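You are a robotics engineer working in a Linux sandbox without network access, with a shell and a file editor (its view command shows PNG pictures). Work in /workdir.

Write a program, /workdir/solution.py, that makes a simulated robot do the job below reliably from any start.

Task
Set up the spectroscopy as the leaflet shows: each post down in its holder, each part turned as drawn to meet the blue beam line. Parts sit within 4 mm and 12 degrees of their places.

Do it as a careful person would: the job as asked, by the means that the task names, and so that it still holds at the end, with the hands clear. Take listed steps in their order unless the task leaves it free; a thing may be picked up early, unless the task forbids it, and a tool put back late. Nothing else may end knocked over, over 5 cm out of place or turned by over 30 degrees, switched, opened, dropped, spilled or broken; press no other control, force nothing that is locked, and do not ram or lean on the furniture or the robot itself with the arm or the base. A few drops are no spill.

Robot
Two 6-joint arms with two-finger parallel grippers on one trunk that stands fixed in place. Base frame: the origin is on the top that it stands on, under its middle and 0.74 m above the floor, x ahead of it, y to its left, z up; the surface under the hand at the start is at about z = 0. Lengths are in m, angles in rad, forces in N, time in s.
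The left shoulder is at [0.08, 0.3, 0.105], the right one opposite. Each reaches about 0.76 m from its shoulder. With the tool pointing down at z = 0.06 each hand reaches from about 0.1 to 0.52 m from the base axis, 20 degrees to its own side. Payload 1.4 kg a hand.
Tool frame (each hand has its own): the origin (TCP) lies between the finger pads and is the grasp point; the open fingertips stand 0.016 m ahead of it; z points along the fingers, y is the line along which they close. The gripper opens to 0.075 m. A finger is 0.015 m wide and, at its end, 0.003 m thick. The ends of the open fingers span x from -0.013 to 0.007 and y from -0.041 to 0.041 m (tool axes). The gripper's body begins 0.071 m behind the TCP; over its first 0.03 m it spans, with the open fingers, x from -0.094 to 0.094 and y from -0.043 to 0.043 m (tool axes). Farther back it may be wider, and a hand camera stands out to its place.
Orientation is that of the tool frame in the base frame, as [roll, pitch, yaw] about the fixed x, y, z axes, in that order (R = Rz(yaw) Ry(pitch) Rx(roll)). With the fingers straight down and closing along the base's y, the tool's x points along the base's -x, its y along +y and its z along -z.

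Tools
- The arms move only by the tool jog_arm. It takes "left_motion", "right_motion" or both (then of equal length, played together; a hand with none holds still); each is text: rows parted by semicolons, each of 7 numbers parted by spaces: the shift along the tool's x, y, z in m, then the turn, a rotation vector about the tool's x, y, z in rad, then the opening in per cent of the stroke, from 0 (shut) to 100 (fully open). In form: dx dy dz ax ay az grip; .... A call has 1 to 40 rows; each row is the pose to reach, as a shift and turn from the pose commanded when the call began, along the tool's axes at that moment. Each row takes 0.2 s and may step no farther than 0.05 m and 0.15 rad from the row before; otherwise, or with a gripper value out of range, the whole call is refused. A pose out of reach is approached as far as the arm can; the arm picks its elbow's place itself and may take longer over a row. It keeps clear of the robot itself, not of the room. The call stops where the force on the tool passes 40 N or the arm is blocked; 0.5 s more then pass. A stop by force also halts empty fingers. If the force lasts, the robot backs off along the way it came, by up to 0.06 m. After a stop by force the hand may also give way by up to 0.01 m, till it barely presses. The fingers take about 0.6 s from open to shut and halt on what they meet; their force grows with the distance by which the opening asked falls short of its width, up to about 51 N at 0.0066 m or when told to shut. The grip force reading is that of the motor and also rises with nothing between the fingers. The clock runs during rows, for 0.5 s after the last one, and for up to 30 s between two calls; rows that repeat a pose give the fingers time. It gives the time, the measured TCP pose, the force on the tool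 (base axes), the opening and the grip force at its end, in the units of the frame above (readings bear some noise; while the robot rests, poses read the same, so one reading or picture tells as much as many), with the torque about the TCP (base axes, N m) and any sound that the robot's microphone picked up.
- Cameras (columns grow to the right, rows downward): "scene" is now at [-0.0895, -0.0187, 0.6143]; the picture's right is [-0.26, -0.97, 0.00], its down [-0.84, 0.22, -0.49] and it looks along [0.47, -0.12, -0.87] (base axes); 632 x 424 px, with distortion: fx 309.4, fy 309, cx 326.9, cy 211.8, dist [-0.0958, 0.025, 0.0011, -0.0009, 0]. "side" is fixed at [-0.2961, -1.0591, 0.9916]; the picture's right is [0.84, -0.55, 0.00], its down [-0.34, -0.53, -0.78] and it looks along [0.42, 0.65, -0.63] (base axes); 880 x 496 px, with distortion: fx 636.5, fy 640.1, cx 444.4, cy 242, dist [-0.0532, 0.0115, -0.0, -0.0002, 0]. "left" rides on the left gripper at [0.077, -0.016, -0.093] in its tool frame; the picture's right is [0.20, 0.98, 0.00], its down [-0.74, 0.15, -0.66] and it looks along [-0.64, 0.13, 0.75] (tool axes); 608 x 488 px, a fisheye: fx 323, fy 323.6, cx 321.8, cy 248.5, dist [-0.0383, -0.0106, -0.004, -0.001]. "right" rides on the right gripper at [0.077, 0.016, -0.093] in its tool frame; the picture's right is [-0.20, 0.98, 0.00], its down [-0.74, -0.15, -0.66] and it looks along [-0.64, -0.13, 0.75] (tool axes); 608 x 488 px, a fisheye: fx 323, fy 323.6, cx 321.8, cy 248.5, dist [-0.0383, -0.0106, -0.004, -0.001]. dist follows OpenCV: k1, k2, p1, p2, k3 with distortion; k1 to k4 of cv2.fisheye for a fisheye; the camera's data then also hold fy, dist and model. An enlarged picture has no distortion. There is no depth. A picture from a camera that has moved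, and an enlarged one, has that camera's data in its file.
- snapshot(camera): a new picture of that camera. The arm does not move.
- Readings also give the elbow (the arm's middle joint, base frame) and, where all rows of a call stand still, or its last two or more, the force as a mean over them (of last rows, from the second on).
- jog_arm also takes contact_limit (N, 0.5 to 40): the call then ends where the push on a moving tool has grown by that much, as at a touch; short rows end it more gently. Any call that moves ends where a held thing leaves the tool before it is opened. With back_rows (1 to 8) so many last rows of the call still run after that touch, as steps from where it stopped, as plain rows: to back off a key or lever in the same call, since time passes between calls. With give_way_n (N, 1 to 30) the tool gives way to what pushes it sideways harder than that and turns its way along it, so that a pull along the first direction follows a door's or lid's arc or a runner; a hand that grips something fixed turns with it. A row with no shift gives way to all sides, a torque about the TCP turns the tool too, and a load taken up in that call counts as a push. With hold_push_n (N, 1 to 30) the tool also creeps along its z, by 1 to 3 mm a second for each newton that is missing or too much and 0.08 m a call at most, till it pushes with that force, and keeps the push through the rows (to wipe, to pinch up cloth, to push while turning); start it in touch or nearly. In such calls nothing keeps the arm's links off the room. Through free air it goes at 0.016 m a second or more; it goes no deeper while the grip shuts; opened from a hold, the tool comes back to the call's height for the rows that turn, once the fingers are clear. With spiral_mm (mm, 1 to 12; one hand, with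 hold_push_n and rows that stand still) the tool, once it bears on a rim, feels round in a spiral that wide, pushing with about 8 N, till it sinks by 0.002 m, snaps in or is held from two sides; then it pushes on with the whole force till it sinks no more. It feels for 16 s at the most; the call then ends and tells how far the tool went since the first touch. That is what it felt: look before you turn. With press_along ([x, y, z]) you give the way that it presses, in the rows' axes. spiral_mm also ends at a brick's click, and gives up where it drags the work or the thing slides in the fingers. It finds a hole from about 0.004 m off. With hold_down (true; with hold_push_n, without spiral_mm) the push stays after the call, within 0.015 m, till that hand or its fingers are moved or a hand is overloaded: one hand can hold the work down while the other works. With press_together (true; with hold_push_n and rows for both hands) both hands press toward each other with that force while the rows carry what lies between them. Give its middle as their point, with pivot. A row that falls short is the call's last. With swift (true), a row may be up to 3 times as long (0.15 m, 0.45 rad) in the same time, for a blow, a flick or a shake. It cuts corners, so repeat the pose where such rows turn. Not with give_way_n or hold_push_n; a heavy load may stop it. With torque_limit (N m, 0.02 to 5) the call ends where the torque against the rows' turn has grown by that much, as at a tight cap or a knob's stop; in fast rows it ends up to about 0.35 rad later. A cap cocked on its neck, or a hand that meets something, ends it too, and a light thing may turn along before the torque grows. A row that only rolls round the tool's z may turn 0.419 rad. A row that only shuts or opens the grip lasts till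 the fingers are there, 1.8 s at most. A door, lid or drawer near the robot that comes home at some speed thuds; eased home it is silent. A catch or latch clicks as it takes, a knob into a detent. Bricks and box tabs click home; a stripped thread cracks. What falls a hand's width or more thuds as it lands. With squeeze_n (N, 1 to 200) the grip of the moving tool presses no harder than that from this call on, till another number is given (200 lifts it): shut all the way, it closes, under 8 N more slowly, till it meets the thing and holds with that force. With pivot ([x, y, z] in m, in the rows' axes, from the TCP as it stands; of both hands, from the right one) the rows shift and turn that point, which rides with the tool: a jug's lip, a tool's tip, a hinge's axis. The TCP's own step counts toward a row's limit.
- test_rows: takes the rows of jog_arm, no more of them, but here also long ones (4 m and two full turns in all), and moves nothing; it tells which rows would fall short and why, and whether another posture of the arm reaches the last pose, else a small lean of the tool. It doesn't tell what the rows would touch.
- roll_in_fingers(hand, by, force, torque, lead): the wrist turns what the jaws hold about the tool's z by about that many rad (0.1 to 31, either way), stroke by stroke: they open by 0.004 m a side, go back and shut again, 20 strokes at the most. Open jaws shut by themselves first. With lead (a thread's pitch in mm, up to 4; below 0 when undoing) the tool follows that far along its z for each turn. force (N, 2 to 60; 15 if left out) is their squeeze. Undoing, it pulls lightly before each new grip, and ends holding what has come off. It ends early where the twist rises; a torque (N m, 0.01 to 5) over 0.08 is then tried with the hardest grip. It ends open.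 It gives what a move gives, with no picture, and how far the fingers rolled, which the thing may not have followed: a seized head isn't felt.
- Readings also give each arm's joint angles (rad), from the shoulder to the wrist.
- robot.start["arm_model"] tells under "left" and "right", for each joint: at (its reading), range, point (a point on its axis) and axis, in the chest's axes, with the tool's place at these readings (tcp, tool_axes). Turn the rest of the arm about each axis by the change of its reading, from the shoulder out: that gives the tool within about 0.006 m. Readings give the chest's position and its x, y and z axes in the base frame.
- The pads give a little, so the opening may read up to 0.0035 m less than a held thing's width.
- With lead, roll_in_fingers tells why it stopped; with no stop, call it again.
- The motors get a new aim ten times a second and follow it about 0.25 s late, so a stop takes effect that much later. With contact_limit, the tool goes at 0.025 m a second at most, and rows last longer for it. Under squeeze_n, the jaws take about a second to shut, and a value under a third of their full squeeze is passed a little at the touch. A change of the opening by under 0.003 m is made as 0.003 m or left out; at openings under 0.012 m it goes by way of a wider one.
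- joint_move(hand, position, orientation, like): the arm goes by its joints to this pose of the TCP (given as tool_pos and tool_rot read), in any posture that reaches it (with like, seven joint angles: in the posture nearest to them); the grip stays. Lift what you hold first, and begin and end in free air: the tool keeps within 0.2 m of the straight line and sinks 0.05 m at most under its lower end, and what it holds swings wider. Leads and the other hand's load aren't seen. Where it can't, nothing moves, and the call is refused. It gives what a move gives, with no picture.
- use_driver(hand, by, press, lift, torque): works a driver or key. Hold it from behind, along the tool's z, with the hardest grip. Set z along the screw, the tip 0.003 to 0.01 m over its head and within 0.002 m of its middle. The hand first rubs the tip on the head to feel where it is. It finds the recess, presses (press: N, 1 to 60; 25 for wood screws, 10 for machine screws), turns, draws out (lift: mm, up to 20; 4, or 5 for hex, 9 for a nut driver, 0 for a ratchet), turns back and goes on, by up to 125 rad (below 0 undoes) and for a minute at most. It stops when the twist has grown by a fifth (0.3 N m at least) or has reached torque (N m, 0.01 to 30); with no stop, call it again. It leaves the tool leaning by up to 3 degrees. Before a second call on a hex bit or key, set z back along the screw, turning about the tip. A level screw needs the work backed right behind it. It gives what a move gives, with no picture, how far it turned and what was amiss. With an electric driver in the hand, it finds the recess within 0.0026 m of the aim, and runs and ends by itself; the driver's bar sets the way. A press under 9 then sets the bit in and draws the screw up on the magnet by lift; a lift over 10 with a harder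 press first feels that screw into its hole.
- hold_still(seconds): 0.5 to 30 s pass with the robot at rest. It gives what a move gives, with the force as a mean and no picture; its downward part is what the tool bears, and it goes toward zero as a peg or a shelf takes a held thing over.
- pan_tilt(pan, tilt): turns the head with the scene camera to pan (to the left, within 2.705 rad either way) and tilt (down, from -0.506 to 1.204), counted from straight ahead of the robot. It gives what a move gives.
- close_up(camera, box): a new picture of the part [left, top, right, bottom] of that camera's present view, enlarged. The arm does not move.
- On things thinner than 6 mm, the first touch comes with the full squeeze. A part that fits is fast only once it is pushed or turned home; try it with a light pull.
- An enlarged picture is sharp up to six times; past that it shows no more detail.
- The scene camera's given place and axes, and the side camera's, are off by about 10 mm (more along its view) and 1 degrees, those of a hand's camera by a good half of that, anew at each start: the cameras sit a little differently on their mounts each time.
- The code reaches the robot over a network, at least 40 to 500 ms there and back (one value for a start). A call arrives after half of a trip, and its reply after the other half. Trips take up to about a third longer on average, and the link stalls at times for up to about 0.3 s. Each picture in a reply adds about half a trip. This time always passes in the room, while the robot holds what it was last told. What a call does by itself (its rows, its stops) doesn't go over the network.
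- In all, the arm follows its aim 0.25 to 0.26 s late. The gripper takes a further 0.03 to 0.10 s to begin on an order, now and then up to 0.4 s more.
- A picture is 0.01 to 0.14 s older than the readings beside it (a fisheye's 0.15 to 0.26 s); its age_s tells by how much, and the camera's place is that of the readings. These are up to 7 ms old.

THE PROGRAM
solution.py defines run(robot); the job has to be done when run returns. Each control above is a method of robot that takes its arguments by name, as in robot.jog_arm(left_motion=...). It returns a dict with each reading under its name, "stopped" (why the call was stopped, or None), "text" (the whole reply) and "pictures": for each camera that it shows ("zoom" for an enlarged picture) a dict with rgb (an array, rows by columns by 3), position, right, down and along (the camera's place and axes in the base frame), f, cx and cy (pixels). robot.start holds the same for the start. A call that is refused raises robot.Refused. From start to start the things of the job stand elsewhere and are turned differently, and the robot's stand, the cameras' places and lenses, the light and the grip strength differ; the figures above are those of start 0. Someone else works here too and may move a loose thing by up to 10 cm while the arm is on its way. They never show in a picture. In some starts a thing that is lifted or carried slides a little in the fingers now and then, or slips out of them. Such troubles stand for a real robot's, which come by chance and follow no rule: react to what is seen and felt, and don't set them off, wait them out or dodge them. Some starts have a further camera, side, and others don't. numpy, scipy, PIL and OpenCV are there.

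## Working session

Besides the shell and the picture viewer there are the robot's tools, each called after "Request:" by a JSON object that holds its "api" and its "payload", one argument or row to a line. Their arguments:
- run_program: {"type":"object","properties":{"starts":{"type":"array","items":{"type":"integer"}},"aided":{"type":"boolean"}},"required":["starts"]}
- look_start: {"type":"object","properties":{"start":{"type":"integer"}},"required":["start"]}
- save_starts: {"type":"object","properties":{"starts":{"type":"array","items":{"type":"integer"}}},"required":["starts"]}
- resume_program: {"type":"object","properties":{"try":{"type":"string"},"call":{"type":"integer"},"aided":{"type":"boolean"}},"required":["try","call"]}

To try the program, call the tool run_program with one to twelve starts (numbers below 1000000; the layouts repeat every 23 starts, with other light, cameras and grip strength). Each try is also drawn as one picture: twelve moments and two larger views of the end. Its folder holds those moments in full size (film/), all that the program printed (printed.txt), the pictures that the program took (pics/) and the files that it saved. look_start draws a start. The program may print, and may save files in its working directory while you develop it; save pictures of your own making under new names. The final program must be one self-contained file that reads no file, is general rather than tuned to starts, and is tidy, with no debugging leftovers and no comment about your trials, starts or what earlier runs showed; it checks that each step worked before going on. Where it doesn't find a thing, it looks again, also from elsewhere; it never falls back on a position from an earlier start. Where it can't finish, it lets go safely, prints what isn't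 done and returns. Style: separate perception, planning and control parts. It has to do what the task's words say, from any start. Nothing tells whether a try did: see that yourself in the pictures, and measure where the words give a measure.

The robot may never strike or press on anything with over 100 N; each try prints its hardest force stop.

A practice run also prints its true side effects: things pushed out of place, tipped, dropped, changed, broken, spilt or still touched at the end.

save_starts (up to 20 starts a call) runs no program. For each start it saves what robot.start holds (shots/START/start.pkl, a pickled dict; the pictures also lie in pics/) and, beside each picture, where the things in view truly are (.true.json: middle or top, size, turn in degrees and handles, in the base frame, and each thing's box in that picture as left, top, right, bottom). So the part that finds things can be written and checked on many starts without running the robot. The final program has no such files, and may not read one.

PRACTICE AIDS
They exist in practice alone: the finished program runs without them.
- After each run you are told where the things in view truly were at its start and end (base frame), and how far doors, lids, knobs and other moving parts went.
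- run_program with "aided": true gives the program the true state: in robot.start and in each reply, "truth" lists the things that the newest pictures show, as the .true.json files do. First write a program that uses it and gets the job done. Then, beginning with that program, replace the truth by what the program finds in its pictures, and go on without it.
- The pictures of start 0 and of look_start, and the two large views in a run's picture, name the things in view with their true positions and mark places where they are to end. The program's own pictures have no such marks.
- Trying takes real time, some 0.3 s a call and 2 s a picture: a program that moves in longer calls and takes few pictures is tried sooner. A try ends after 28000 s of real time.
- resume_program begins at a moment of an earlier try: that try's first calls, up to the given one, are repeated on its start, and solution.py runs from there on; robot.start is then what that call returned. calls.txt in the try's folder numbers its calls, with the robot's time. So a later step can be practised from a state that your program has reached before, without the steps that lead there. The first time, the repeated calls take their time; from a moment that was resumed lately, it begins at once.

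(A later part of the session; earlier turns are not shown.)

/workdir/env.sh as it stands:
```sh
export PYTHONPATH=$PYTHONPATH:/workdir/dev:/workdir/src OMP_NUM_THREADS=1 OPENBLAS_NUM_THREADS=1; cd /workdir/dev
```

Request:
{"api": "run_program", "payload": {
  "starts": [186,187,188,189,190,191,192,193]
}}

```text
start 186: the program ran to its end; ended at 1192 s after 664 calls; force stops 0; side effects: none; picture: runs/044_start186/film.png
truly, at the start (base frame, m): spectroscopy breadboard middle [0.249, 0.017, 0.028], turned -13.0 degrees; cell cradle middle [0.388, 0.346, 0.036], turned -170.0 degrees; red mirror middle [0.277, 0.239, 0.041], turned 149.0 degrees; cube table middle [0.557, 0.27, 0.035], turned 131.0 degrees; red mirror middle [0.347, -0.137, 0.023], turned -58.0 degrees; green detector middle [0.265, -0.385, 0.053], turned 117.0 degrees; blue collimator middle [0.466, 0.121, 0.046], turned 153.0 degrees; gold waveplate middle [0.313, 0.416, 0.048], turned 58.0 degrees; black iris middle [0.521, -0.265, 0.051], turned 54.0 degrees; red mirror middle [0.534, -0.429, 0.022], turned 112.0 degrees; polarising cube middle [0.454, -0.099, 0.01], turned -177.0 degrees; vapour cell middle [0.18, -0.248, 0.013], turned 54.0 degrees; heater jacket middle [0.534, -0.325, 0.016], turned 15.0 degrees; optics stand middle [0.383, 0.267, 0.013], turned -82.0 degrees; optics stand middle [0.408, -0.267, 0.013], turned -90.0 degrees; cell rest middle [0.29, -0.275, 0.007], turned -90.0 degrees
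truly, at the end (base frame, m): spectroscopy breadboard middle [0.249, 0.017, 0.028], turned -13.0 degrees; cell cradle middle [0.225, 0.097, 0.061], turned 166.0 degrees; red mirror middle [0.136, 0.118, 0.074], turned 77.0 degrees; cube table middle [0.306, 0.078, 0.061], turned 77.0 degrees; red mirror middle [0.392, 0.079, 0.074], turned -59.0 degrees; green detector middle [0.291, 0.01, 0.078], turned 167.0 degrees; blue collimator middle [0.117, -0.026, 0.072], turned 77.0 degrees; gold waveplate middle [0.196, -0.044, 0.074], turned -102.0 degrees; black iris middle [0.27, -0.061, 0.076], turned 77.0 degrees; red mirror middle [0.35, -0.1, 0.074], turned -148.0 degrees; polarising cube middle [0.306, 0.078, 0.101], turned 167.0 degrees; vapour cell middle [0.225, 0.098, 0.102], turned -14.0 degrees; heater jacket middle [0.225, 0.097, 0.103], turned 165.0 degrees; cell rest middle [0.29, -0.275, 0.007], turned -90.0 degrees; optics stand middle [0.408, -0.267, 0.013], turned -90.0 degrees
All parts are set up.

start 187: the program ran to its end; ended at 2133 s after 1148 calls; force stops 0; side effects: none; picture: runs/044_start187/film.png
truly, at the start (base frame, m): spectroscopy breadboard middle [0.258, -0.031, 0.028], turned -6.0 degrees; cell cradle middle [0.172, 0.367, 0.036], turned -36.0 degrees; red mirror middle [0.379, 0.365, 0.022], turned 34.0 degrees; cube table middle [0.293, 0.381, 0.035], turned -61.0 degrees; red mirror middle [0.53, -0.429, 0.022], turned 168.0 degrees; green detector middle [0.29, -0.22, 0.053], turned 104.0 degrees; blue collimator middle [0.174, 0.22, 0.046], turned -40.0 degrees; gold waveplate middle [0.476, 0.109, 0.048], turned -93.0 degrees; black iris middle [0.478, -0.114, 0.051], turned -149.0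 degrees; red mirror middle [0.512, -0.332, 0.022], turned 58.0 degrees; polarising cube middle [0.44, -0.455, 0.01], turned -107.0 degrees; vapour cell middle [0.201, -0.367, 0.013], turned 31.0 degrees; heater jacket middle [0.401, -0.219, 0.016], turned -3.0 degrees; optics stand middle [0.408, -0.317, 0.013], turned -90.0 degrees; optics stand middle [0.375, 0.235, 0.013], turned -90.0 degrees; cell rest middle [0.29, -0.325, 0.007], turned -90.0 degrees
truly, at the end (base frame, m): spectroscopy breadboard middle [0.258, -0.031, 0.028], turned -6.0 degrees; cell cradle middle [0.223, 0.045, 0.061], turned 175.0 degrees; red mirror middle [0.133, 0.055, 0.074], turned 84.0 degrees; cube table middle [0.307, 0.037, 0.061], turned 84.0 degrees; red mirror middle [0.373, -0.135, 0.074], turned -141.0 degrees; green detector middle [0.3, -0.033, 0.078], turned 174.0 degrees; blue collimator middle [0.132, -0.09, 0.072], turned 84.0 degrees; gold waveplate middle [0.212, -0.098, 0.074], turned -96.0 degrees; black iris middle [0.288, -0.106, 0.076], turned -96.0 degrees; red mirror middle [0.391, 0.048, 0.074], turned -51.0 degrees; polarising cube middle [0.307, 0.037, 0.101], turned -6.0 degrees; vapour cell middle [0.223, 0.047, 0.102], turned 175.0 degrees; heater jacket middle [0.224, 0.047, 0.103], turned -5.0 degrees; optics stand middle [0.375, 0.235, 0.013], turned -90.0 degrees
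the cradle is not where it was
there is no room for the fingers at the cradle
there is no room for the fingers at the cradle
All parts are set up.

start 188: the program ran to its end; ended at 1356 s after 745 calls; force stops 0; side effects: none; picture: runs/044_start188/film.png
truly, at the start (base frame, m): spectroscopy breadboard middle [0.333, 0.228, 0.028], turned -95.0 degrees; cell cradle middle [0.489, 0.568, 0.036], turned 151.0 degrees; red mirror middle [0.113, 0.521, 0.022], turned -49.0 degrees; cube table middle [0.382, 0.451, 0.035], turned -167.0 degrees; red mirror middle [0.365, 0.024, 0.053], turned 99.0 degrees; green detector middle [0.39, -0.142, 0.053], turned -121.0 degrees; blue collimator middle [0.183, 0.451, 0.046], turned -137.0 degrees; gold waveplate middle [0.291, 0.652, 0.048], turned 9.0 degrees; black iris middle [0.485, 0.187, 0.051], turned -90.0 degrees; red mirror middle [0.131, -0.027, 0.022], turned -119.0 degrees; polarising cube middle [0.167, 0.116, 0.01], turned 15.0 degrees; vapour cell middle [0.527, -0.028, 0.013], turned 72.0 degrees; heater jacket middle [0.425, -0.241, 0.016], turned -96.0 degrees; spectroscopy leaflet middle [0.62, 0.262, 0.133], turned -91.0 degrees; optics stand middle [0.375, 0.535, 0.013], turned -90.0 degrees; optics stand middle [0.407, -0.017, 0.013], turned -90.0 degrees
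truly, at the end (base frame, m): spectroscopy breadboard middle [0.333, 0.228, 0.028], turned -95.0 degrees; cell cradle middle [0.409, 0.263, 0.061], turned -96.0 degrees; red mirror middle [0.413, 0.095, 0.074], turned -140.0 degrees; cube table middle [0.401, 0.179, 0.061], turned 175.0 degrees; red mirror middle [0.417, 0.354, 0.074], turned -5.0 degrees; green detector middle [0.331, 0.186, 0.078], turned 85.0 degrees; blue collimator middle [0.273, 0.353, 0.072], turned -6.0 degrees; gold waveplate middle [0.265, 0.272, 0.074], turned -5.0 degrees; black iris middle [0.257, 0.197, 0.076], turned 175.0 degrees; red mirror middle [0.229, 0.112, 0.074], turned 130.0 degrees; polarising cube middle [0.4, 0.179, 0.101], turned -95.0 degrees; vapour cell middle [0.408, 0.262, 0.102], turned 85.0 degrees; heater jacket middle [0.408, 0.263, 0.103], turned -96.0 degrees; spectroscopy leaflet middle [0.62, 0.262, 0.133], turned -91.0 degrees; optics stand middle [0.375, 0.535, 0.013], turned -90.0 degrees
All parts are set up.

start 189: the program ran to its end; ended at 1280 s after 696 calls; force stops 0; side effects: none; picture: runs/044_start189/film.png
truly, at the start (base frame, m): spectroscopy breadboard middle [0.282, 0.063, 0.028], turned -171.0 degrees; cell cradle middle [0.455, 0.335, 0.04], turned -90.0 degrees; red mirror middle [0.238, 0.454, 0.022], turned -36.0 degrees; cube table middle [0.416, 0.443, 0.035], turned 9.0 degrees; red mirror middle [0.209, -0.324, 0.022], turned 164.0 degrees; green detector middle [0.348, -0.39, 0.053], turned -130.0 degrees; blue collimator middle [0.523, 0.369, 0.046], turned 77.0 degrees; gold waveplate middle [0.226, 0.282, 0.048], turned 21.0 degrees; black iris middle [0.333, -0.111, 0.051], turned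 -165.0 degrees; red mirror middle [0.544, -0.218, 0.022], turned 99.0 degrees; polarising cube middle [0.204, -0.145, 0.01], turned 109.0 degrees; vapour cell middle [0.255, -0.208, 0.02], turned -88.0 degrees; heater jacket middle [0.265, -0.441, 0.016], turned 68.0 degrees; optics stand middle [0.375, 0.335, 0.013], turned -90.0 degrees; optics stand middle [0.408, -0.217, 0.013], turned -90.0 degrees; cell rest middle [0.255, -0.208, 0.007], turned -88.0 degrees
truly, at the end (base frame, m): spectroscopy breadboard middle [0.282, 0.063, 0.028], turned -171.0 degrees; cell cradle middle [0.334, -0.002, 0.061], turned -171.0 degrees; red mirror middle [0.144, 0.134, 0.074], turned 53.0 degrees; cube table middle [0.251, -0.015, 0.061], turned -82.0 degrees; red mirror middle [0.425, 0.012, 0.074], turned -82.0 degrees; green detector middle [0.24, 0.054, 0.078], turned 10.0 degrees; blue collimator middle [0.388, 0.153, 0.072], turned -81.0 degrees; gold waveplate middle [0.308, 0.14, 0.074], turned -80.0 degrees; black iris middle [0.233, 0.128, 0.076], turned 97.0 degrees; red mirror middle [0.172, -0.048, 0.074], turned 144.0 degrees; polarising cube middle [0.251, -0.015, 0.101], turned -172.0 degrees; vapour cell middle [0.335, -0.002, 0.103], turned -171.0 degrees; heater jacket middle [0.334, -0.002, 0.104], turned -171.0 degrees; optics stand middle [0.375, 0.335, 0.013], turned -90.0 degrees
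All parts are set up.

start 190: the program ran to its end; ended at 1398 s after 800 calls; force stops 0; side effects: none; picture: runs/044_start190/film.png
truly, at the start (base frame, m): spectroscopy breadboard middle [0.33, -0.14, 0.028], turned -90.0 degrees; cell cradle middle [0.593, 0.15, 0.036], turned -42.0 degrees; red mirror middle [0.099, 0.141, 0.022], turned 173.0 degrees; cube table middle [0.385, 0.058, 0.035], turned 25.0 degrees; red mirror middle [0.169, -0.389, 0.022], turned -16.0 degrees; green detector middle [0.48, -0.534, 0.053], turned -89.0 degrees; blue collimator middle [0.263, 0.264, 0.046], turned -90.0 degrees; gold waveplate middle [0.134, -0.126, 0.048], turned 162.0 degrees; black iris middle [0.277, -0.341, 0.051], turned -148.0 degrees; red mirror middle [0.262, -0.549, 0.022], turned -71.0 degrees; polarising cube middle [0.439, -0.319, 0.01], turned -130.0 degrees; vapour cell middle [0.607, -0.431, 0.013], turned 10.0 degrees; heater jacket middle [0.422, -0.576, 0.016], turned -75.0 degrees; optics stand middle [0.375, 0.135, 0.013], turned -90.0 degrees; cell rest middle [0.29, -0.425, 0.007], turned -90.0 degrees; optics stand middle [0.408, -0.417, 0.013], turned -90.0 degrees
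truly, at the end (base frame, m): spectroscopy breadboard middle [0.33, -0.14, 0.028], turned -90.0 degrees; cell cradle middle [0.402, -0.098, 0.061], turned -90.0 degrees; red mirror middle [0.422, -0.265, 0.074], turned -134.0 degrees; cube table middle [0.402, -0.182, 0.061], turned 0.0 degrees; red mirror middle [0.238, -0.265, 0.074], turned 135.0 degrees; green detector middle [0.333, -0.182, 0.078], turned 90.0 degrees; blue collimator middle [0.258, -0.021, 0.072], turned 0.0 degrees; gold waveplate middle [0.258, -0.102, 0.074], turned 180.0 degrees; black iris middle [0.258, -0.178, 0.076], turned -180.0 degrees; red mirror middle [0.402, -0.007, 0.074], turned 0.0 degrees; polarising cube middle [0.402, -0.182, 0.101], turned -90.0 degrees; vapour cell middle [0.403, -0.098, 0.102], turned 90.0 degrees; heater jacket middle [0.403, -0.098, 0.103], turned 90.0 degrees; cell rest middle [0.29, -0.425, 0.007], turned -90.0 degrees; optics stand middle [0.408, -0.417, 0.013], turned -90.0 degrees
All parts are set up.

start 191: the program ran to its end; ended at 1353 s after 757 calls; force stops 0; side effects: none; picture: runs/044_start191/film.png
truly, at the start (base frame, m): spectroscopy breadboard middle [0.33, 0.26, 0.028], turned -90.0 degrees; cell cradle middle [0.6, 0.596, 0.036], turned -63.0 degrees; red mirror middle [0.408, 0.645, 0.022], turned -94.0 degrees; cube table middle [0.138, 0.642, 0.035], turned -2.0 degrees; red mirror middle [0.293, -0.159, 0.022], turned 32.0 degrees; green detector middle [0.413, 0.055, 0.053], turned 38.0 degrees; blue collimator middle [0.396, 0.444, 0.046], turned -179.0 degrees; gold waveplate middle [0.141, 0.431, 0.048], turned 132.0 degrees; black iris middle [0.287, 0.046, 0.051], turned 103.0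 degrees; red mirror middle [0.56, -0.038, 0.022], turned 21.0 degrees; polarising cube middle [0.472, 0.203, 0.01], turned 97.0 degrees; vapour cell middle [0.075, 0.154, 0.013], turned 16.0 degrees; heater jacket middle [0.402, -0.14, 0.016], turned 116.0 degrees; spectroscopy leaflet middle [0.616, 0.303, 0.133], turned -94.0 degrees; optics stand middle [0.375, 0.535, 0.013], turned -90.0 degrees; optics stand middle [0.401, -0.017, 0.013], turned -86.0 degrees
truly, at the end (base frame, m): spectroscopy breadboard middle [0.33, 0.26, 0.028], turned -90.0 degrees; cell cradle middle [0.402, 0.302, 0.061], turned -90.0 degrees; red mirror middle [0.422, 0.135, 0.074], turned -134.0 degrees; cube table middle [0.402, 0.218, 0.061], turned -90.0 degrees; red mirror middle [0.402, 0.393, 0.074], turned 0.0 degrees; green detector middle [0.332, 0.218, 0.078], turned 90.0 degrees; blue collimator middle [0.258, 0.379, 0.072], turned -1.0 degrees; gold waveplate middle [0.258, 0.298, 0.074], turned 0.0 degrees; black iris middle [0.258, 0.222, 0.076], turned -179.0 degrees; red mirror middle [0.238, 0.135, 0.074], turned 134.0 degrees; polarising cube middle [0.402, 0.218, 0.101], turned -90.0 degrees; vapour cell middle [0.403, 0.302, 0.102], turned -90.0 degrees; heater jacket middle [0.403, 0.302, 0.103], turned -90.0 degrees
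the cube lies differently than planned for
the cube lies differently than planned for
there is no room for the fingers at the cube
All parts are set up.

start 192: the program ran to its end; ended at 986 s after 600 calls; force stops 0; side effects: none; picture: runs/044_start192/film.png
truly, at the start (base frame, m): spectroscopy breadboard middle [0.266, 0.057, 0.028], turned 178.0 degrees; cell cradle middle [0.559, 0.289, 0.036], turned -6.0 degrees; red mirror middle [0.291, 0.383, 0.022], turned 32.0 degrees; cube table middle [0.216, 0.231, 0.035], turned 146.0 degrees; red mirror middle [0.394, -0.321, 0.049], turned -130.0 degrees; green detector middle [0.212, -0.257, 0.053], turned 33.0 degrees; blue collimator middle [0.594, 0.35, 0.046], turned -88.0 degrees; gold waveplate middle [0.143, 0.237, 0.048], turned 46.0 degrees; black iris middle [0.391, -0.435, 0.051], turned -74.0 degrees; red mirror middle [0.532, -0.308, 0.026], turned 76.0 degrees; polarising cube middle [0.313, -0.1, 0.01], turned -11.0 degrees; vapour cell middle [0.247, -0.144, 0.013], turned 78.0 degrees; heater jacket middle [0.246, -0.473, 0.016], turned 96.0 degrees; optics stand middle [0.375, 0.285, 0.013], turned -90.0 degrees; optics stand middle [0.405, -0.248, 0.013], turned -90.0 degrees; cell rest middle [0.29, -0.275, 0.007], turned -90.0 degrees
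truly, at the end (base frame, m): spectroscopy breadboard middle [0.266, 0.057, 0.028], turned 178.0 degrees; cell cradle middle [0.305, -0.017, 0.061], turned -2.0 degrees; red mirror middle [0.145, 0.153, 0.074], turned 42.0 degrees; cube table middle [0.221, -0.013, 0.061], turned -93.0 degrees; red mirror middle [0.396, -0.02, 0.074], turned -92.0 degrees; green detector middle [0.224, 0.056, 0.078], turned -2.0 degrees; blue collimator middle [0.388, 0.124, 0.072], turned -92.0 degrees; gold waveplate middle [0.307, 0.127, 0.074], turned 87.0 degrees; black iris middle [0.231, 0.13, 0.076], turned 88.0 degrees; red mirror middle [0.138, -0.03, 0.074], turned 133.0 degrees; polarising cube middle [0.221, -0.014, 0.101], turned 177.0 degrees; vapour cell middle [0.306, -0.017, 0.103], turned -2.0 degrees; heater jacket middle [0.305, -0.017, 0.104], turned 178.0 degrees; optics stand middle [0.375, 0.285, 0.013], turned -90.0 degrees; cell rest middle [0.29, -0.275, 0.007], turned -90.0 degrees
All parts are set up.

start 193: the program ran to its end; ended at 1317 s after 806 calls; force stops 0; side effects: none; picture: runs/044_start193/film.png
truly, at the start (base frame, m): spectroscopy breadboard middle [0.294, -0.148, 0.028], turned -81.0 degrees; cell cradle middle [0.6, 0.131, 0.036], turned -17.0 degrees; red mirror middle [0.419, 0.235, 0.022], turned 142.0 degrees; cube table middle [0.252, 0.262, 0.035], turned -32.0 degrees; red mirror middle [0.087, -0.462, 0.022], turned 50.0 degrees; green detector middle [0.335, -0.608, 0.053], turned -16.0 degrees; blue collimator middle [0.184, 0.23, 0.046], turned 143.0 degrees; gold waveplate middle [0.464, 0.001, 0.048], turned 56.0 degrees; black iris middle [0.341, -0.423, 0.051], turned -169.0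 degrees; red mirror middle [0.421, -0.517, 0.022], turned 157.0 degrees; polarising cube middle [0.469, -0.219, 0.01], turned -54.0 degrees; vapour cell middle [0.555, -0.439, 0.013], turned 115.0 degrees; heater jacket middle [0.201, -0.402, 0.016], turned -121.0 degrees; optics stand middle [0.375, 0.135, 0.013], turned -90.0 degrees; cell rest middle [0.29, -0.425, 0.007], turned -90.0 degrees; optics stand middle [0.408, -0.417, 0.013], turned -90.0 degrees
truly, at the end (base frame, m): spectroscopy breadboard middle [0.294, -0.148, 0.028], turned -81.0 degrees; cell cradle middle [0.358, -0.095, 0.061], turned 98.0 degrees; red mirror middle [0.344, -0.005, 0.074], turned 9.0 degrees; cube table middle [0.371, -0.178, 0.061], turned 9.0 degrees; red mirror middle [0.404, -0.257, 0.074], turned -126.0 degrees; green detector middle [0.303, -0.189, 0.078], turned 100.0 degrees; blue collimator middle [0.204, -0.042, 0.072], turned 9.0 degrees; gold waveplate middle [0.216, -0.122, 0.074], turned 9.0 degrees; black iris middle [0.229, -0.197, 0.076], turned -171.0 degrees; red mirror middle [0.222, -0.286, 0.074], turned 144.0 degrees; polarising cube middle [0.372, -0.178, 0.101], turned -81.0 degrees; vapour cell middle [0.359, -0.096, 0.103], turned -82.0 degrees; heater jacket middle [0.359, -0.095, 0.104], turned -82.0 degrees
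the cube is not where it was
All parts are set up.
```

```bash
cd /workdir; ls runs/044_start187; cat runs/044_start187/printed.txt | cut -c1-300; ls dev; grep -n -A16 "^STEPS" src/*.py; grep -n "^HOLDERS" -A3 src/parts.py
```

```text
calls.txt
film
film.png
pics
printed.txt
solution.py
the cradle is not where it was
there is no room for the fingers at the cradle
there is no room for the fingers at the cradle
All parts are set up.
__pycache__
a8_0.txt
a8_1.txt
acc.py
an_body.py
an_body2.py
an_body3.py
an_dither.py
ask1.py
ask10.py
ask2.pkl
ask2.py
ask2b.py
ask3.py
ask4.py
ask5.py
ask6.py
ask7.npz
ask7.py
ask8.py
ask8_0.pkl
ask8_1.pkl
ask9.py
ask9_0.pkl
bears.py
bias.py
bias2.py
board0.py
build.py
cal0.py
cal1.py
cal2.py
cam0.py
collect_survey.py
e1.py
e2.py
e3.py
e4.py
e5.py
e6.py
e7.py
e8.py
e9.py
ed.py
ev.sh
exp_ask.py
exp_ask2.py
exp_body.py
exp_dither.py
exp_peck.py
exp_survey.py
exp_survey0.py
fitdims.py
fitfinger.py
fithold.py
fp.py
full.py
hc.py
hv.py
ih.py
ih2.py
ih3.py
init_parts.py
j4.py
j4b.py
j4c.py
j4d.py
j4e.py
j4f.py
lag.py
lg.sh
load.py
mont.py
near.py
pc.py
pecks.py
pm.py
resume185.py
rig.py
rp.py
sl.py
st.py
stiff.pkl
stiff.py
sv.py
t1.py
t10.py
t11.py
t12.py
t13.py
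t14.py
t15.py
t16.py
t2.py
t20.py
t21.py
t22.py
t23.py
t24.py
t3.py
t4.py
t5.py
t6.py
t7.py
t8.py
t9.py
tracer.py
truth.py
vm.py
vw.py
why.py
wrapper.py
wrapper_inject.py
x1.py
x10.py
x11.py
x12.py
x13.py
x14.py
x2.py
x3.py
x4.py
x5.py
x6.py
x7.py
x8.py
x9.py
src/parts.py:163:STEPS = {name: (KINDS["mirror" if "mirror" in name else name], seat, degrees) for name, seat, degrees in (
src/parts.py-164-    ("end mirror", (-128, 72), -90), ("cradle", (-42, 72), 0), ("cube table", (42, 72), 0),
src/parts.py-165-    ("back mirror", (121, 88), 135), ("front mirror", (121, -88), 45), ("detector", (42, 0), 0),
src/parts.py-166-    ("cube", (65, "cube table"), 0), ("cell", (63.1, "cradle"), 0),
src/parts.py-167-    ("iris", (38, -72), 90), ("waveplate", (-38, -72), 90), ("collimator", (-115, -72), -90),
src/parts.py-168-    ("jacket", (61.4, "cradle", "cell"), 0))}
src/parts.py-169-STAGES = [list(STEPS)[first:first + 4] for first in range(0, len(STEPS), 4)]
src/parts.py-170-HOLDERS = np.array([seat for kind, seat, _ in STEPS.values() if kind.has_post]) * MM
src/parts.py-171-
src/parts.py-172-PLATE = Shape([block((-150, 150), (-112.5, 112.5), (8, 20.7), "grey")], spacing=8 * MM)
src/parts.py-173-HOLDER = Shape([rod(2, (0, 0), (20.7, 55.7), 12, "black")], spacing=4 * MM)
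src/parts.py-174-BOARD = Shape(PLATE.pieces + [rod(2, seat / MM, (20.7, 55.7), 12, "black", sides=12) for seat in HOLDERS],
src/parts.py-175-              spacing=5 * MM)
src/parts.py-176-STANDS = [Shape([block((-x, x), (-y, y), (0, 26), "black")], spacing=6 * MM) for x, y in ((68, 103), (66, 60))]
src/parts.py-177-CELL_REST = Shape([block((-28, 28), (-19, 19), (0, 4.4), "black")] + vees((19, 28), 4.4, "black"))
src/parts.py-178-STANDS.append(CELL_REST)
src/parts.py-179-IN_STAND, ON_CELL_REST = 4 * MM, 7.3 * MM
170:HOLDERS = np.array([seat for kind, seat, _ in STEPS.values() if kind.has_post]) * MM
171-
172-PLATE = Shape([block((-150, 150), (-112.5, 112.5), (8, 20.7), "grey")], spacing=8 * MM)
173-HOLDER = Shape([rod(2, (0, 0), (20.7, 55.7), 12, "black")], spacing=4 * MM)
```

View /workdir/runs/044_start187/film.png

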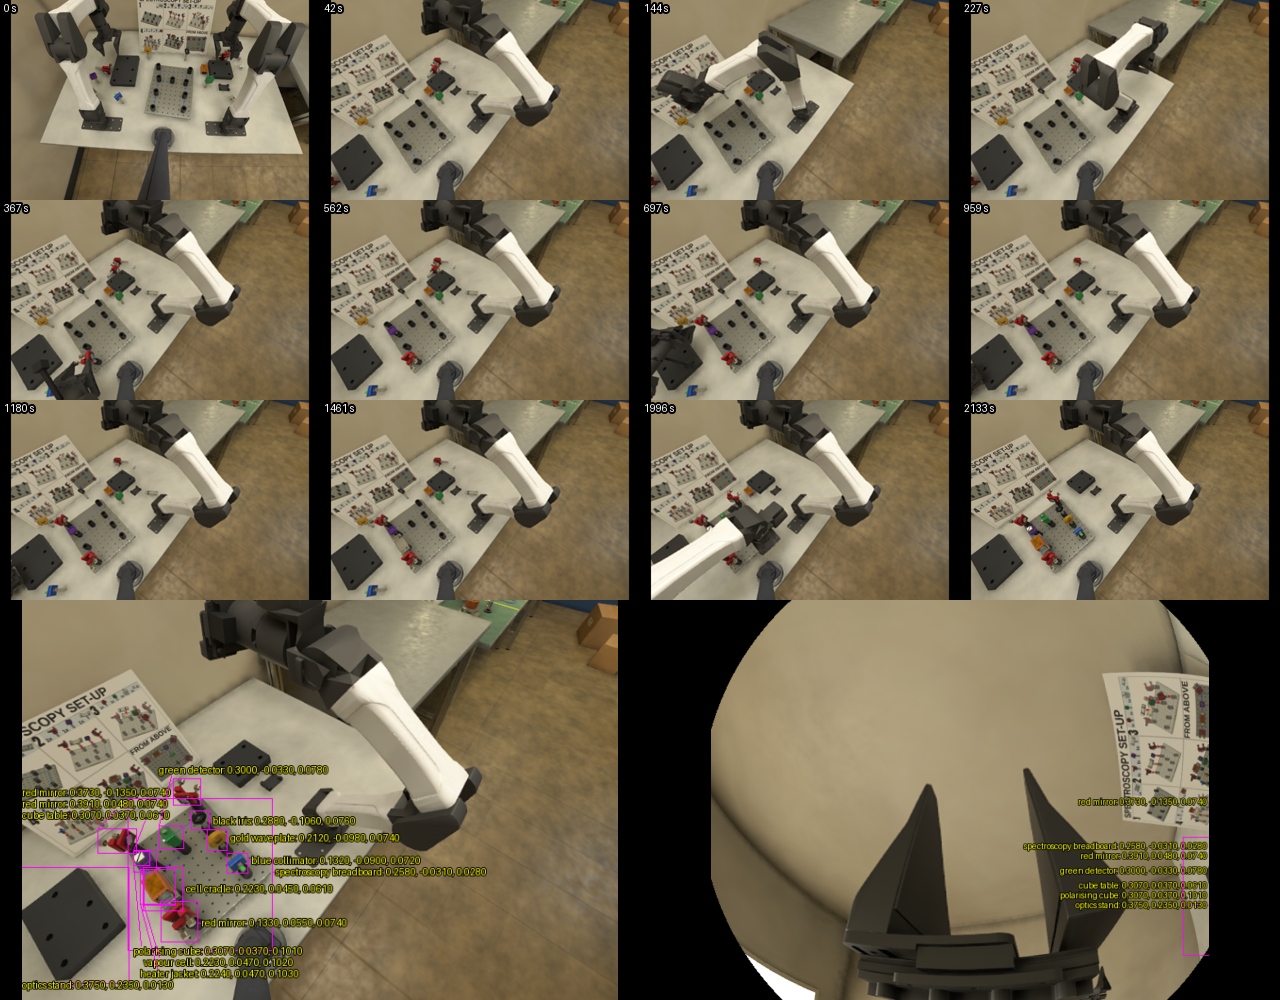

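```bash
cd /workdir; . ./env.sh; cat > chk.py <<'E'
"""python chk.py < lines: start; board; cradle; mirror; table; mirror; detector; collimator; waveplate; iris; mirror; cube; cell; jacket (x y z turn; mm)"""
import sys,numpy as np
N='cradle mirror table mirror detector collimator waveplate iris mirror cube cell jacket'.split()
G={'cradle':[(-42,72,61,0,180)],'mirror':[(-128,72,74,90,360),(121,88,74,-45,360),(121,-88,74,-135,360)],'table':[(42,72,61,0,90)],'detector':[(42,0,78,180,360)],'collimator':[(-115,-72,72,90,360)],'waveplate':[(-38,-72,74,90,180)],'iris':[(38,-72,76,90,180)],'cube':[(42,72,101,0,180)],'cell':[(-42,72,102,0,180)],'jacket':[(-42,72,103,0,180)]}
for l in sys.stdin:
    s,b,*ps=[np.array(t.split(),float) for t in l.split(';')]; a=np.radians(b[3]); R=np.array([[np.cos(a),np.sin(a)],[-np.sin(a),np.cos(a)]]); out=[]; used=set()
    for n,p in zip(N,ps):
        xy=R@(p[:2]-b[:2]); g=min(G[n],key=lambda g:np.hypot(*(xy-g[:2]))); used.add((n,g))
        out.append((n,np.hypot(*(xy-g[:2])),p[2]-g[2],(p[3]-b[3]-g[3]+g[4]/2)%g[4]-g[4]/2))
    print(int(s[0]),len(used),'parts; worst xy %.1f (%s) z %.0f turn %.0f'%(*max((o[1],o[0]) for o in out),max(abs(o[2]) for o in out),max(abs(o[3]) for o in out)))
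E
python chk.py <<'E'
186;249 17 28 -13;225 97 61 166;136 118 74 77;306 78 61 77;392 79 74 -59;291 10 78 167;117 -26 72 77;196 -44 74 -102;270 -61 76 77;350 -100 74 -148;306 78 101 167;225 98 102 -14;225 97 103 165
187;258 -31 28 -6;223 45 61 175;133 55 74 84;307 37 61 84;373 -135 74 -141;300 -33 78 174;132 -90 72 84;212 -98 74 -96;288 -106 76 -96;391 48 74 -51;307 37 101 -6;223 47 102 175;224 47 103 -5
188;333 228 28 -95;409 263 61 -96;413 95 74 -140;401 179 61 175;417 354 74 -5;331 186 78 85;273 353 72 -6;265 272 74 -5;257 197 76 175;229 112 74 130;400 179 101 -95;408 262 102 85;408 263 103 -96
189;282 63 28 -171;334 -2 61 -171;144 134 74 53;251 -15 61 -82;425 12 74 -82;240 54 78 10;388 153 72 -81;308 140 74 -80;233 128 76 97;172 -48 74 144;251 -15 101 -172;335 -2 103 -171;334 -2 104 -171
190;330 -140 28 -90;402 -98 61 -90;422 -265 74 -134;402 -182 61 0;238 -265 74 135;333 -182 78 90;258 -21 72 0;258 -102 74 180;258 -178 76 -180;402 -7 74 0;402 -182 101 -90;403 -98 102 90;403 -98 103 90
191;330 260 28 -90;402 302 61 -90;422 135 74 -134;402 218 61 -90;402 393 74 0;332 218 78 90;258 379 72 -1;258 298 74 0;258 222 76 -179;238 135 74 134;402 218 101 -90;403 302 102 -90;403 302 103 -90
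192;266 57 28 178;305 -17 61 -2;145 153 74 42;221 -13 61 -93;396 -20 74 -92;224 56 78 -2;388 124 72 -92;307 127 74 87;231 130 76 88;138 -30 74 133;221 -14 101 177;306 -17 103 -2;305 -17 104 178
193;294 -148 28 -81;358 -95 61 98;344 -5 74 9;371 -178 61 9;404 -257 74 -126;303 -189 78 100;204 -42 72 9;216 -122 74 9;229 -197 76 -171;222 -286 74 144;372 -178 101 -81;359 -96 103 -82;359 -95 104 -82
E
```

```text
186 12 parts; worst xy 6.3 (mirror) z 0 turn 2
187 12 parts; worst xy 5.4 (mirror) z 0 turn 1
188 12 parts; worst xy 6.6 (mirror) z 0 turn 1
189 12 parts; worst xy 6.7 (mirror) z 1 turn 2
190 12 parts; worst xy 5.7 (mirror) z 0 turn 1
191 12 parts; worst xy 5.7 (mirror) z 0 turn 1
192 12 parts; worst xy 5.2 (mirror) z 1 turn 1
193 12 parts; worst xy 6.2 (mirror) z 1 turn 1
```

Request:
{"api": "run_program", "payload": {
  "starts": [183,194,195,196,197,198,199,200]
}}

```text
start 183: the program ran to its end; ended at 1731 s after 926 calls; force stops 0; side effects: none; picture: runs/045_start183/film.png
truly, at the start (base frame, m): spectroscopy breadboard middle [0.257, 0.019, 0.028], turned 1.0 degrees; cell cradle middle [0.304, 0.379, 0.036], turned 44.0 degrees; red mirror middle [0.167, 0.221, 0.022], turned 149.0 degrees; cube table middle [0.37, 0.19, 0.039], turned -90.0 degrees; red mirror middle [0.571, -0.39, 0.022], turned 111.0 degrees; green detector middle [0.147, -0.227, 0.053], turned -15.0 degrees; blue collimator middle [0.398, 0.389, 0.046], turned 174.0 degrees; gold waveplate middle [0.386, 0.334, 0.048], turned -26.0 degrees; black iris middle [0.101, -0.174, 0.051], turned -102.0 degrees; red mirror middle [0.41, -0.167, 0.022], turned -173.0 degrees; polarising cube middle [0.543, -0.311, 0.01], turned -104.0 degrees; vapour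 cell middle [0.234, -0.41, 0.013], turned 175.0 degrees; heater jacket middle [0.363, -0.436, 0.016], turned -22.0 degrees; optics stand middle [0.375, 0.235, 0.013], turned -90.0 degrees; cell rest middle [0.29, -0.325, 0.007], turned -90.0 degrees; optics stand middle [0.408, -0.317, 0.013], turned -90.0 degrees
truly, at the end (base frame, m): spectroscopy breadboard middle [0.257, 0.019, 0.028], turned 1.0 degrees; cell cradle middle [0.214, 0.091, 0.061], turned 2.0 degrees; red mirror middle [0.38, 0.112, 0.074], turned -45.0 degrees; cube table middle [0.298, 0.091, 0.061], turned 1.0 degrees; red mirror middle [0.383, -0.072, 0.074], turned -134.0 degrees; green detector middle [0.299, 0.022, 0.078], turned -180.0 degrees; blue collimator middle [0.138, -0.054, 0.072], turned 90.0 degrees; gold waveplate middle [0.219, -0.053, 0.074], turned -89.0 degrees; black iris middle [0.295, -0.053, 0.076], turned -89.0 degrees; red mirror middle [0.123, 0.09, 0.074], turned 91.0 degrees; polarising cube middle [0.298, 0.092, 0.101], turned -179.0 degrees; vapour cell middle [0.214, 0.09, 0.102], turned 2.0 degrees; heater jacket middle [0.214, 0.09, 0.103], turned 2.0 degrees; cell rest middle [0.29, -0.325, 0.007], turned -90.0 degrees; optics stand middle [0.408, -0.317, 0.013], turned -90.0 degrees; optics stand middle [0.375, 0.235, 0.013], turned -90.0 degrees
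the cube did not go in
All parts are set up.

start 194: the program ran to its end; ended at 1406 s after 803 calls; force stops 0; side effects: none; picture: runs/045_start194/film.png
truly, at the start (base frame, m): spectroscopy breadboard middle [0.249, 0.089, 0.028], turned -169.0 degrees; cell cradle middle [0.455, 0.335, 0.04], turned -90.0 degrees; red mirror middle [0.201, 0.327, 0.022], turned 86.0 degrees; cube table middle [0.539, 0.433, 0.035], turned 120.0 degrees; red mirror middle [0.16, -0.158, 0.022], turned 8.0 degrees; green detector middle [0.475, -0.333, 0.053], turned -2.0 degrees; blue collimator middle [0.376, 0.492, 0.046], turned 169.0 degrees; gold waveplate middle [0.295, 0.29, 0.052], turned -90.0 degrees; black iris middle [0.388, -0.093, 0.051], turned -4.0 degrees; red mirror middle [0.327, -0.138, 0.022], turned -135.0 degrees; polarising cube middle [0.141, -0.242, 0.01], turned -140.0 degrees; vapour cell middle [0.353, -0.455, 0.013], turned -25.0 degrees; heater jacket middle [0.295, -0.321, 0.016], turned -73.0 degrees; optics stand middle [0.375, 0.335, 0.013], turned -90.0 degrees; optics stand middle [0.408, -0.217, 0.013], turned -90.0 degrees; cell rest middle [0.29, -0.225, 0.007], turned -90.0 degrees
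truly, at the end (base frame, m): spectroscopy breadboard middle [0.249, 0.089, 0.028], turned -169.0 degrees; cell cradle middle [0.304, 0.026, 0.061], turned -169.0 degrees; red mirror middle [0.144, -0.026, 0.074], turned 146.0 degrees; cube table middle [0.222, 0.01, 0.061], turned 101.0 degrees; red mirror middle [0.394, 0.044, 0.074], turned -78.0 degrees; green detector middle [0.208, 0.078, 0.078], turned 12.0 degrees; blue collimator middle [0.352, 0.183, 0.072], turned -79.0 degrees; gold waveplate middle [0.272, 0.167, 0.074], turned -79.0 degrees; black iris middle [0.198, 0.152, 0.076], turned -78.0 degrees; red mirror middle [0.109, 0.155, 0.074], turned 55.0 degrees; polarising cube middle [0.222, 0.01, 0.101], turned -169.0 degrees; vapour cell middle [0.305, 0.027, 0.102], turned 11.0 degrees; heater jacket middle [0.304, 0.027, 0.103], turned 11.0 degrees; optics stand middle [0.375, 0.335, 0.013], turned -90.0 degrees
All parts are set up.

start 195: the program ran to its end; ended at 1337 s after 716 calls; force stops 0; side effects: none; picture: runs/045_start195/film.png
truly, at the start (base frame, m): spectroscopy breadboard middle [0.296, -0.033, 0.028], turned -3.0 degrees; cell cradle middle [0.168, 0.238, 0.036], turned 36.0 degrees; red mirror middle [0.189, 0.35, 0.022], turned 169.0 degrees; cube table middle [0.397, 0.347, 0.035], turned 166.0 degrees; red mirror middle [0.19, -0.241, 0.022], turned 103.0 degrees; green detector middle [0.476, -0.196, 0.053], turned 58.0 degrees; blue collimator middle [0.571, 0.272, 0.046], turned -67.0 degrees; gold waveplate middle [0.332, 0.13, 0.048], turned 179.0 degrees; black iris middle [0.174, -0.327, 0.051], turned 173.0 degrees; red mirror middle [0.197, -0.46, 0.022], turned 4.0 degrees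; polarising cube middle [0.534, -0.433, 0.01], turned -9.0 degrees; vapour cell middle [0.36, -0.563, 0.013], turned 96.0 degrees; heater jacket middle [0.366, -0.431, 0.016], turned -15.0 degrees; optics stand middle [0.375, 0.235, 0.013], turned -90.0 degrees; cell rest middle [0.29, -0.325, 0.007], turned -90.0 degrees; optics stand middle [0.408, -0.317, 0.013], turned -90.0 degrees
truly, at the end (base frame, m): spectroscopy breadboard middle [0.296, -0.033, 0.028], turned -3.0 degrees; cell cradle middle [0.258, 0.041, 0.061], turned -3.0 degrees; red mirror middle [0.426, 0.052, 0.074], turned -48.0 degrees; cube table middle [0.342, 0.037, 0.061], turned 176.0 degrees; red mirror middle [0.167, 0.046, 0.074], turned 87.0 degrees; green detector middle [0.338, -0.033, 0.078], turned 176.0 degrees; blue collimator middle [0.173, -0.098, 0.072], turned 88.0 degrees; gold waveplate middle [0.254, -0.103, 0.074], turned -94.0 degrees; black iris middle [0.33, -0.107, 0.076], turned 87.0 degrees; red mirror middle [0.416, -0.132, 0.074], turned -138.0 degrees; polarising cube middle [0.342, 0.036, 0.101], turned -4.0 degrees; vapour cell middle [0.258, 0.041, 0.102], turned -3.0 degrees; heater jacket middle [0.258, 0.041, 0.103], turned -3.0 degrees; cell rest middle [0.29, -0.325, 0.007], turned -90.0 degrees; optics stand middle [0.408, -0.317, 0.013], turned -90.0 degrees
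All parts are set up.

start 196: the program ran to its end; ended at 1428 s after 761 calls; force stops 0; side effects: none; picture: runs/045_start196/film.png
truly, at the start (base frame, m): spectroscopy breadboard middle [0.33, -0.04, 0.028], turned -90.0 degrees; cell cradle middle [0.513, 0.311, 0.036], turned 105.0 degrees; red mirror middle [0.095, 0.111, 0.022], turned 160.0 degrees; cube table middle [0.254, 0.366, 0.035], turned 159.0 degrees; red mirror middle [0.48, -0.178, 0.026], turned 159.0 degrees; green detector middle [0.198, -0.468, 0.053], turned 169.0 degrees; blue collimator middle [0.269, 0.166, 0.046], turned -37.0 degrees; gold waveplate middle [0.171, 0.217, 0.048], turned 15.0 degrees; black iris middle [0.501, -0.314, 0.051], turned 90.0 degrees; red mirror middle [0.458, -0.454, 0.022], turned 154.0 degrees; polarising cube middle [0.596, -0.337, 0.01], turned 106.0 degrees; vapour cell middle [0.113, -0.128, 0.013], turned 47.0 degrees; heater jacket middle [0.334, -0.462, 0.016], turned 128.0 degrees; optics stand middle [0.375, 0.235, 0.013], turned -90.0 degrees; cell rest middle [0.29, -0.325, 0.007], turned -90.0 degrees; optics stand middle [0.408, -0.317, 0.013], turned -90.0 degrees
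truly, at the end (base frame, m): spectroscopy breadboard middle [0.33, -0.04, 0.028], turned -90.0 degrees; cell cradle middle [0.402, 0.002, 0.061], turned 90.0 degrees; red mirror middle [0.402, 0.093, 0.074], turned 0.0 degrees; cube table middle [0.402, -0.082, 0.061], turned 90.0 degrees; red mirror middle [0.422, -0.165, 0.074], turned -135.0 degrees; green detector middle [0.333, -0.082, 0.078], turned 90.0 degrees; blue collimator middle [0.258, 0.079, 0.072], turned 1.0 degrees; gold waveplate middle [0.258, -0.002, 0.074], turned 1.0 degrees; black iris middle [0.258, -0.078, 0.076], turned -179.0 degrees; red mirror middle [0.238, -0.165, 0.074], turned 136.0 degrees; polarising cube middle [0.402, -0.082, 0.101], turned 90.0 degrees; vapour cell middle [0.403, 0.002, 0.102], turned 90.0 degrees; heater jacket middle [0.403, 0.002, 0.103], turned -90.0 degrees; optics stand middle [0.375, 0.235, 0.013], turned -90.0 degrees; cell rest middle [0.29, -0.325, 0.007], turned -90.0 degrees; optics stand middle [0.408, -0.317, 0.013], turned -90.0 degrees
All parts are set up.

start 197: the program ran to its end; ended at 1272 s after 738 calls; force stops 0; side effects: none; picture: runs/045_start197/film.png
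truly, at the start (base frame, m): spectroscopy breadboard middle [0.31, -0.243, 0.028], turned -92.0 degrees; cell cradle middle [0.204, 0.074, 0.036], turned 127.0 degrees; red mirror middle [0.478, 0.182, 0.022], turned 94.0 degrees; cube table middle [0.49, 0.076, 0.035], turned 145.0 degrees; red mirror middle [0.161, -0.575, 0.022], turned -3.0 degrees; green detector middle [0.55, -0.637, 0.053], turned 15.0 degrees; blue collimator middle [0.083, -0.104, 0.046], turned -100.0 degrees; gold waveplate middle [0.437, -0.053, 0.048], turned 104.0 degrees; black iris middle [0.151, -0.413, 0.051], turned -33.0 degrees; red mirror middle [0.334, -0.383, 0.046], turned -179.0 degrees; polarising cube middle [0.301, -0.639, 0.01], turned -2.0 degrees; vapour cell middle [0.516, -0.549, 0.013], turned 94.0 degrees; heater jacket middle [0.381, -0.672, 0.016], turned -30.0 degrees; spectroscopy leaflet middle [0.611, -0.201, 0.133], turned -95.0 degrees; optics stand middle [0.408, -0.517, 0.013], turned -90.0 degrees; optics stand middle [0.375, 0.035, 0.013], turned -90.0 degrees
truly, at the end (base frame, m): spectroscopy breadboard middle [0.31, -0.243, 0.028], turned -92.0 degrees; cell cradle middle [0.383, -0.203, 0.061], turned 87.0 degrees; red mirror middle [0.215, -0.366, 0.074], turned 134.0 degrees; cube table middle [0.381, -0.287, 0.061], turned 88.0 degrees; red mirror middle [0.399, -0.37, 0.074], turned -136.0 degrees; green detector middle [0.311, -0.285, 0.078], turned 88.0 degrees; blue collimator middle [0.241, -0.122, 0.072], turned -1.0 degrees; gold waveplate middle [0.239, -0.203, 0.074], turned 179.0 degrees; black iris middle [0.237, -0.279, 0.076], turned -1.0 degrees; red mirror middle [0.386, -0.112, 0.074], turned -2.0 degrees; polarising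 cube middle [0.381, -0.287, 0.101], turned 88.0 degrees; vapour cell middle [0.384, -0.204, 0.103], turned -93.0 degrees; heater jacket middle [0.384, -0.203, 0.103], turned 87.0 degrees
the cradle lies differently than planned for
All parts are set up.

start 198: the program ran to its end; ended at 1430 s after 827 calls; force stops 0; side effects: none; picture: runs/045_start198/film.png
truly, at the start (base frame, m): spectroscopy breadboard middle [0.243, 0.077, 0.028], turned -91.0 degrees; cell cradle middle [0.214, 0.324, 0.036], turned -160.0 degrees; red mirror middle [0.592, 0.344, 0.022], turned -11.0 degrees; cube table middle [0.38, 0.488, 0.035], turned 96.0 degrees; red mirror middle [0.198, -0.253, 0.022], turned -30.0 degrees; green detector middle [0.324, -0.436, 0.053], turned 8.0 degrees; blue collimator middle [0.268, 0.459, 0.046], turned -103.0 degrees; gold waveplate middle [0.406, 0.158, 0.048], turned 106.0 degrees; black iris middle [0.433, -0.352, 0.051], turned 161.0 degrees; red mirror middle [0.54, -0.246, 0.026], turned 64.0 degrees; polarising cube middle [0.416, -0.066, 0.01], turned -3.0 degrees; vapour cell middle [0.434, 0.042, 0.013], turned 85.0 degrees; heater jacket middle [0.207, -0.131, 0.016], turned 150.0 degrees; optics stand middle [0.375, 0.335, 0.013], turned -90.0 degrees; optics stand middle [0.408, -0.217, 0.013], turned -90.0 degrees; cell rest middle [0.29, -0.225, 0.007], turned -90.0 degrees
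truly, at the end (base frame, m): spectroscopy breadboard middle [0.243, 0.077, 0.028], turned -91.0 degrees; cell cradle middle [0.315, 0.118, 0.061], turned 89.0 degrees; red mirror middle [0.317, 0.209, 0.074], turned -1.0 degrees; cube table middle [0.314, 0.034, 0.061], turned 0.0 degrees; red mirror middle [0.149, -0.046, 0.074], turned 133.0 degrees; green detector middle [0.245, 0.035, 0.078], turned 89.0 degrees; blue collimator middle [0.172, 0.197, 0.072], turned -1.0 degrees; gold waveplate middle [0.171, 0.116, 0.074], turned 179.0 degrees; black iris middle [0.17, 0.04, 0.076], turned 179.0 degrees; red mirror middle [0.333, -0.049, 0.074], turned -136.0 degrees; polarising cube middle [0.314, 0.034, 0.101], turned -90.0 degrees; vapour cell middle [0.317, 0.118, 0.102], turned 89.0 degrees; heater jacket middle [0.316, 0.118, 0.103], turned 89.0 degrees; optics stand middle [0.375, 0.335, 0.013], turned -90.0 degrees
All parts are set up.

start 199: the program ran to its end; ended at 1727 s after 859 calls; force stops 0; side effects: none; picture: runs/045_start199/film.png
truly, at the start (base frame, m): spectroscopy breadboard middle [0.307, 0.077, 0.028], turned -91.0 degrees; cell cradle middle [0.451, 0.329, 0.04], turned -89.0 degrees; red mirror middle [0.344, 0.492, 0.022], turned -171.0 degrees; cube table middle [0.472, 0.194, 0.035], turned -92.0 degrees; red mirror middle [0.196, -0.252, 0.022], turned -170.0 degrees; green detector middle [0.204, -0.152, 0.053], turned -100.0 degrees; blue collimator middle [0.621, 0.373, 0.046], turned -49.0 degrees; gold waveplate middle [0.524, 0.332, 0.048], turned 168.0 degrees; black iris middle [0.303, -0.345, 0.051], turned 98.0 degrees; red mirror middle [0.194, -0.385, 0.022], turned 59.0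 degrees; polarising cube middle [0.456, -0.078, 0.01], turned -81.0 degrees; vapour cell middle [0.296, -0.217, 0.02], turned -116.0 degrees; heater jacket middle [0.109, -0.127, 0.016], turned 38.0 degrees; optics stand middle [0.371, 0.328, 0.013], turned -89.0 degrees; optics stand middle [0.408, -0.217, 0.013], turned -90.0 degrees; cell rest middle [0.296, -0.217, 0.007], turned -116.0 degrees
truly, at the end (base frame, m): spectroscopy breadboard middle [0.307, 0.077, 0.028], turned -91.0 degrees; cell cradle middle [0.38, 0.118, 0.061], turned 89.0 degrees; red mirror middle [0.381, 0.209, 0.074], turned -1.0 degrees; cube table middle [0.379, 0.034, 0.061], turned -90.0 degrees; red mirror middle [0.213, -0.046, 0.074], turned 134.0 degrees; green detector middle [0.309, 0.035, 0.078], turned 89.0 degrees; blue collimator middle [0.237, 0.197, 0.072], turned -1.0 degrees; gold waveplate middle [0.236, 0.116, 0.074], turned 179.0 degrees; black iris middle [0.235, 0.04, 0.076], turned 179.0 degrees; red mirror middle [0.397, -0.049, 0.074], turned -136.0 degrees; polarising cube middle [0.379, 0.034, 0.101], turned 90.0 degrees; vapour cell middle [0.378, 0.118, 0.103], turned 89.0 degrees; heater jacket middle [0.379, 0.118, 0.104], turned -91.0 degrees; optics stand middle [0.371, 0.328, 0.013], turned -89.0 degrees
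the hand was held up on its way to the collimator
All parts are set up.

start 200: the program ran to its end; ended at 1628 s after 875 calls; force stops 0; side effects: none; picture: runs/045_start200/film.png
truly, at the start (base frame, m): spectroscopy breadboard middle [0.265, 0.141, 0.028], turned 177.0 degrees; cell cradle middle [0.188, 0.53, 0.036], turned -26.0 degrees; red mirror middle [0.54, 0.455, 0.022], turned -136.0 degrees; cube table middle [0.292, 0.616, 0.035], turned -160.0 degrees; red mirror middle [0.161, -0.069, 0.022], turned -66.0 degrees; green detector middle [0.419, -0.024, 0.053], turned 173.0 degrees; blue collimator middle [0.455, 0.517, 0.046], turned 91.0 degrees; gold waveplate middle [0.142, 0.358, 0.048], turned -57.0 degrees; black iris middle [0.264, -0.334, 0.051], turned 29.0 degrees; red mirror middle [0.292, -0.04, 0.022], turned 116.0 degrees; polarising cube middle [0.34, -0.22, 0.01], turned 28.0 degrees; vapour cell middle [0.471, 0.168, 0.013], turned 113.0 degrees; heater jacket middle [0.565, -0.161, 0.016], turned 97.0 degrees; optics stand middle [0.375, 0.435, 0.013], turned -90.0 degrees; optics stand middle [0.408, -0.117, 0.013], turned -90.0 degrees; cell rest middle [0.29, -0.125, 0.007], turned -90.0 degrees
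truly, at the end (base frame, m): spectroscopy breadboard middle [0.265, 0.141, 0.028], turned 177.0 degrees; cell cradle middle [0.303, 0.066, 0.061], turned -4.0 degrees; red mirror middle [0.145, 0.239, 0.074], turned 42.0 degrees; cube table middle [0.22, 0.071, 0.061], turned 176.0 degrees; red mirror middle [0.136, 0.055, 0.074], turned 132.0 degrees; green detector middle [0.223, 0.14, 0.078], turned -3.0 degrees; blue collimator middle [0.388, 0.206, 0.072], turned -92.0 degrees; gold waveplate middle [0.307, 0.21, 0.074], turned 88.0 degrees; black iris middle [0.231, 0.214, 0.076], turned 87.0 degrees; red mirror middle [0.395, 0.061, 0.074], turned -93.0 degrees; polarising cube middle [0.22, 0.071, 0.101], turned 176.0 degrees; vapour cell middle [0.304, 0.067, 0.102], turned 177.0 degrees; heater jacket middle [0.304, 0.067, 0.103], turned -4.0 degrees
the mirror lies differently than planned for
the mirror slipped out of the fingers
the mirror slipped out of the fingers
the arm can't follow the line
All parts are set up.
```

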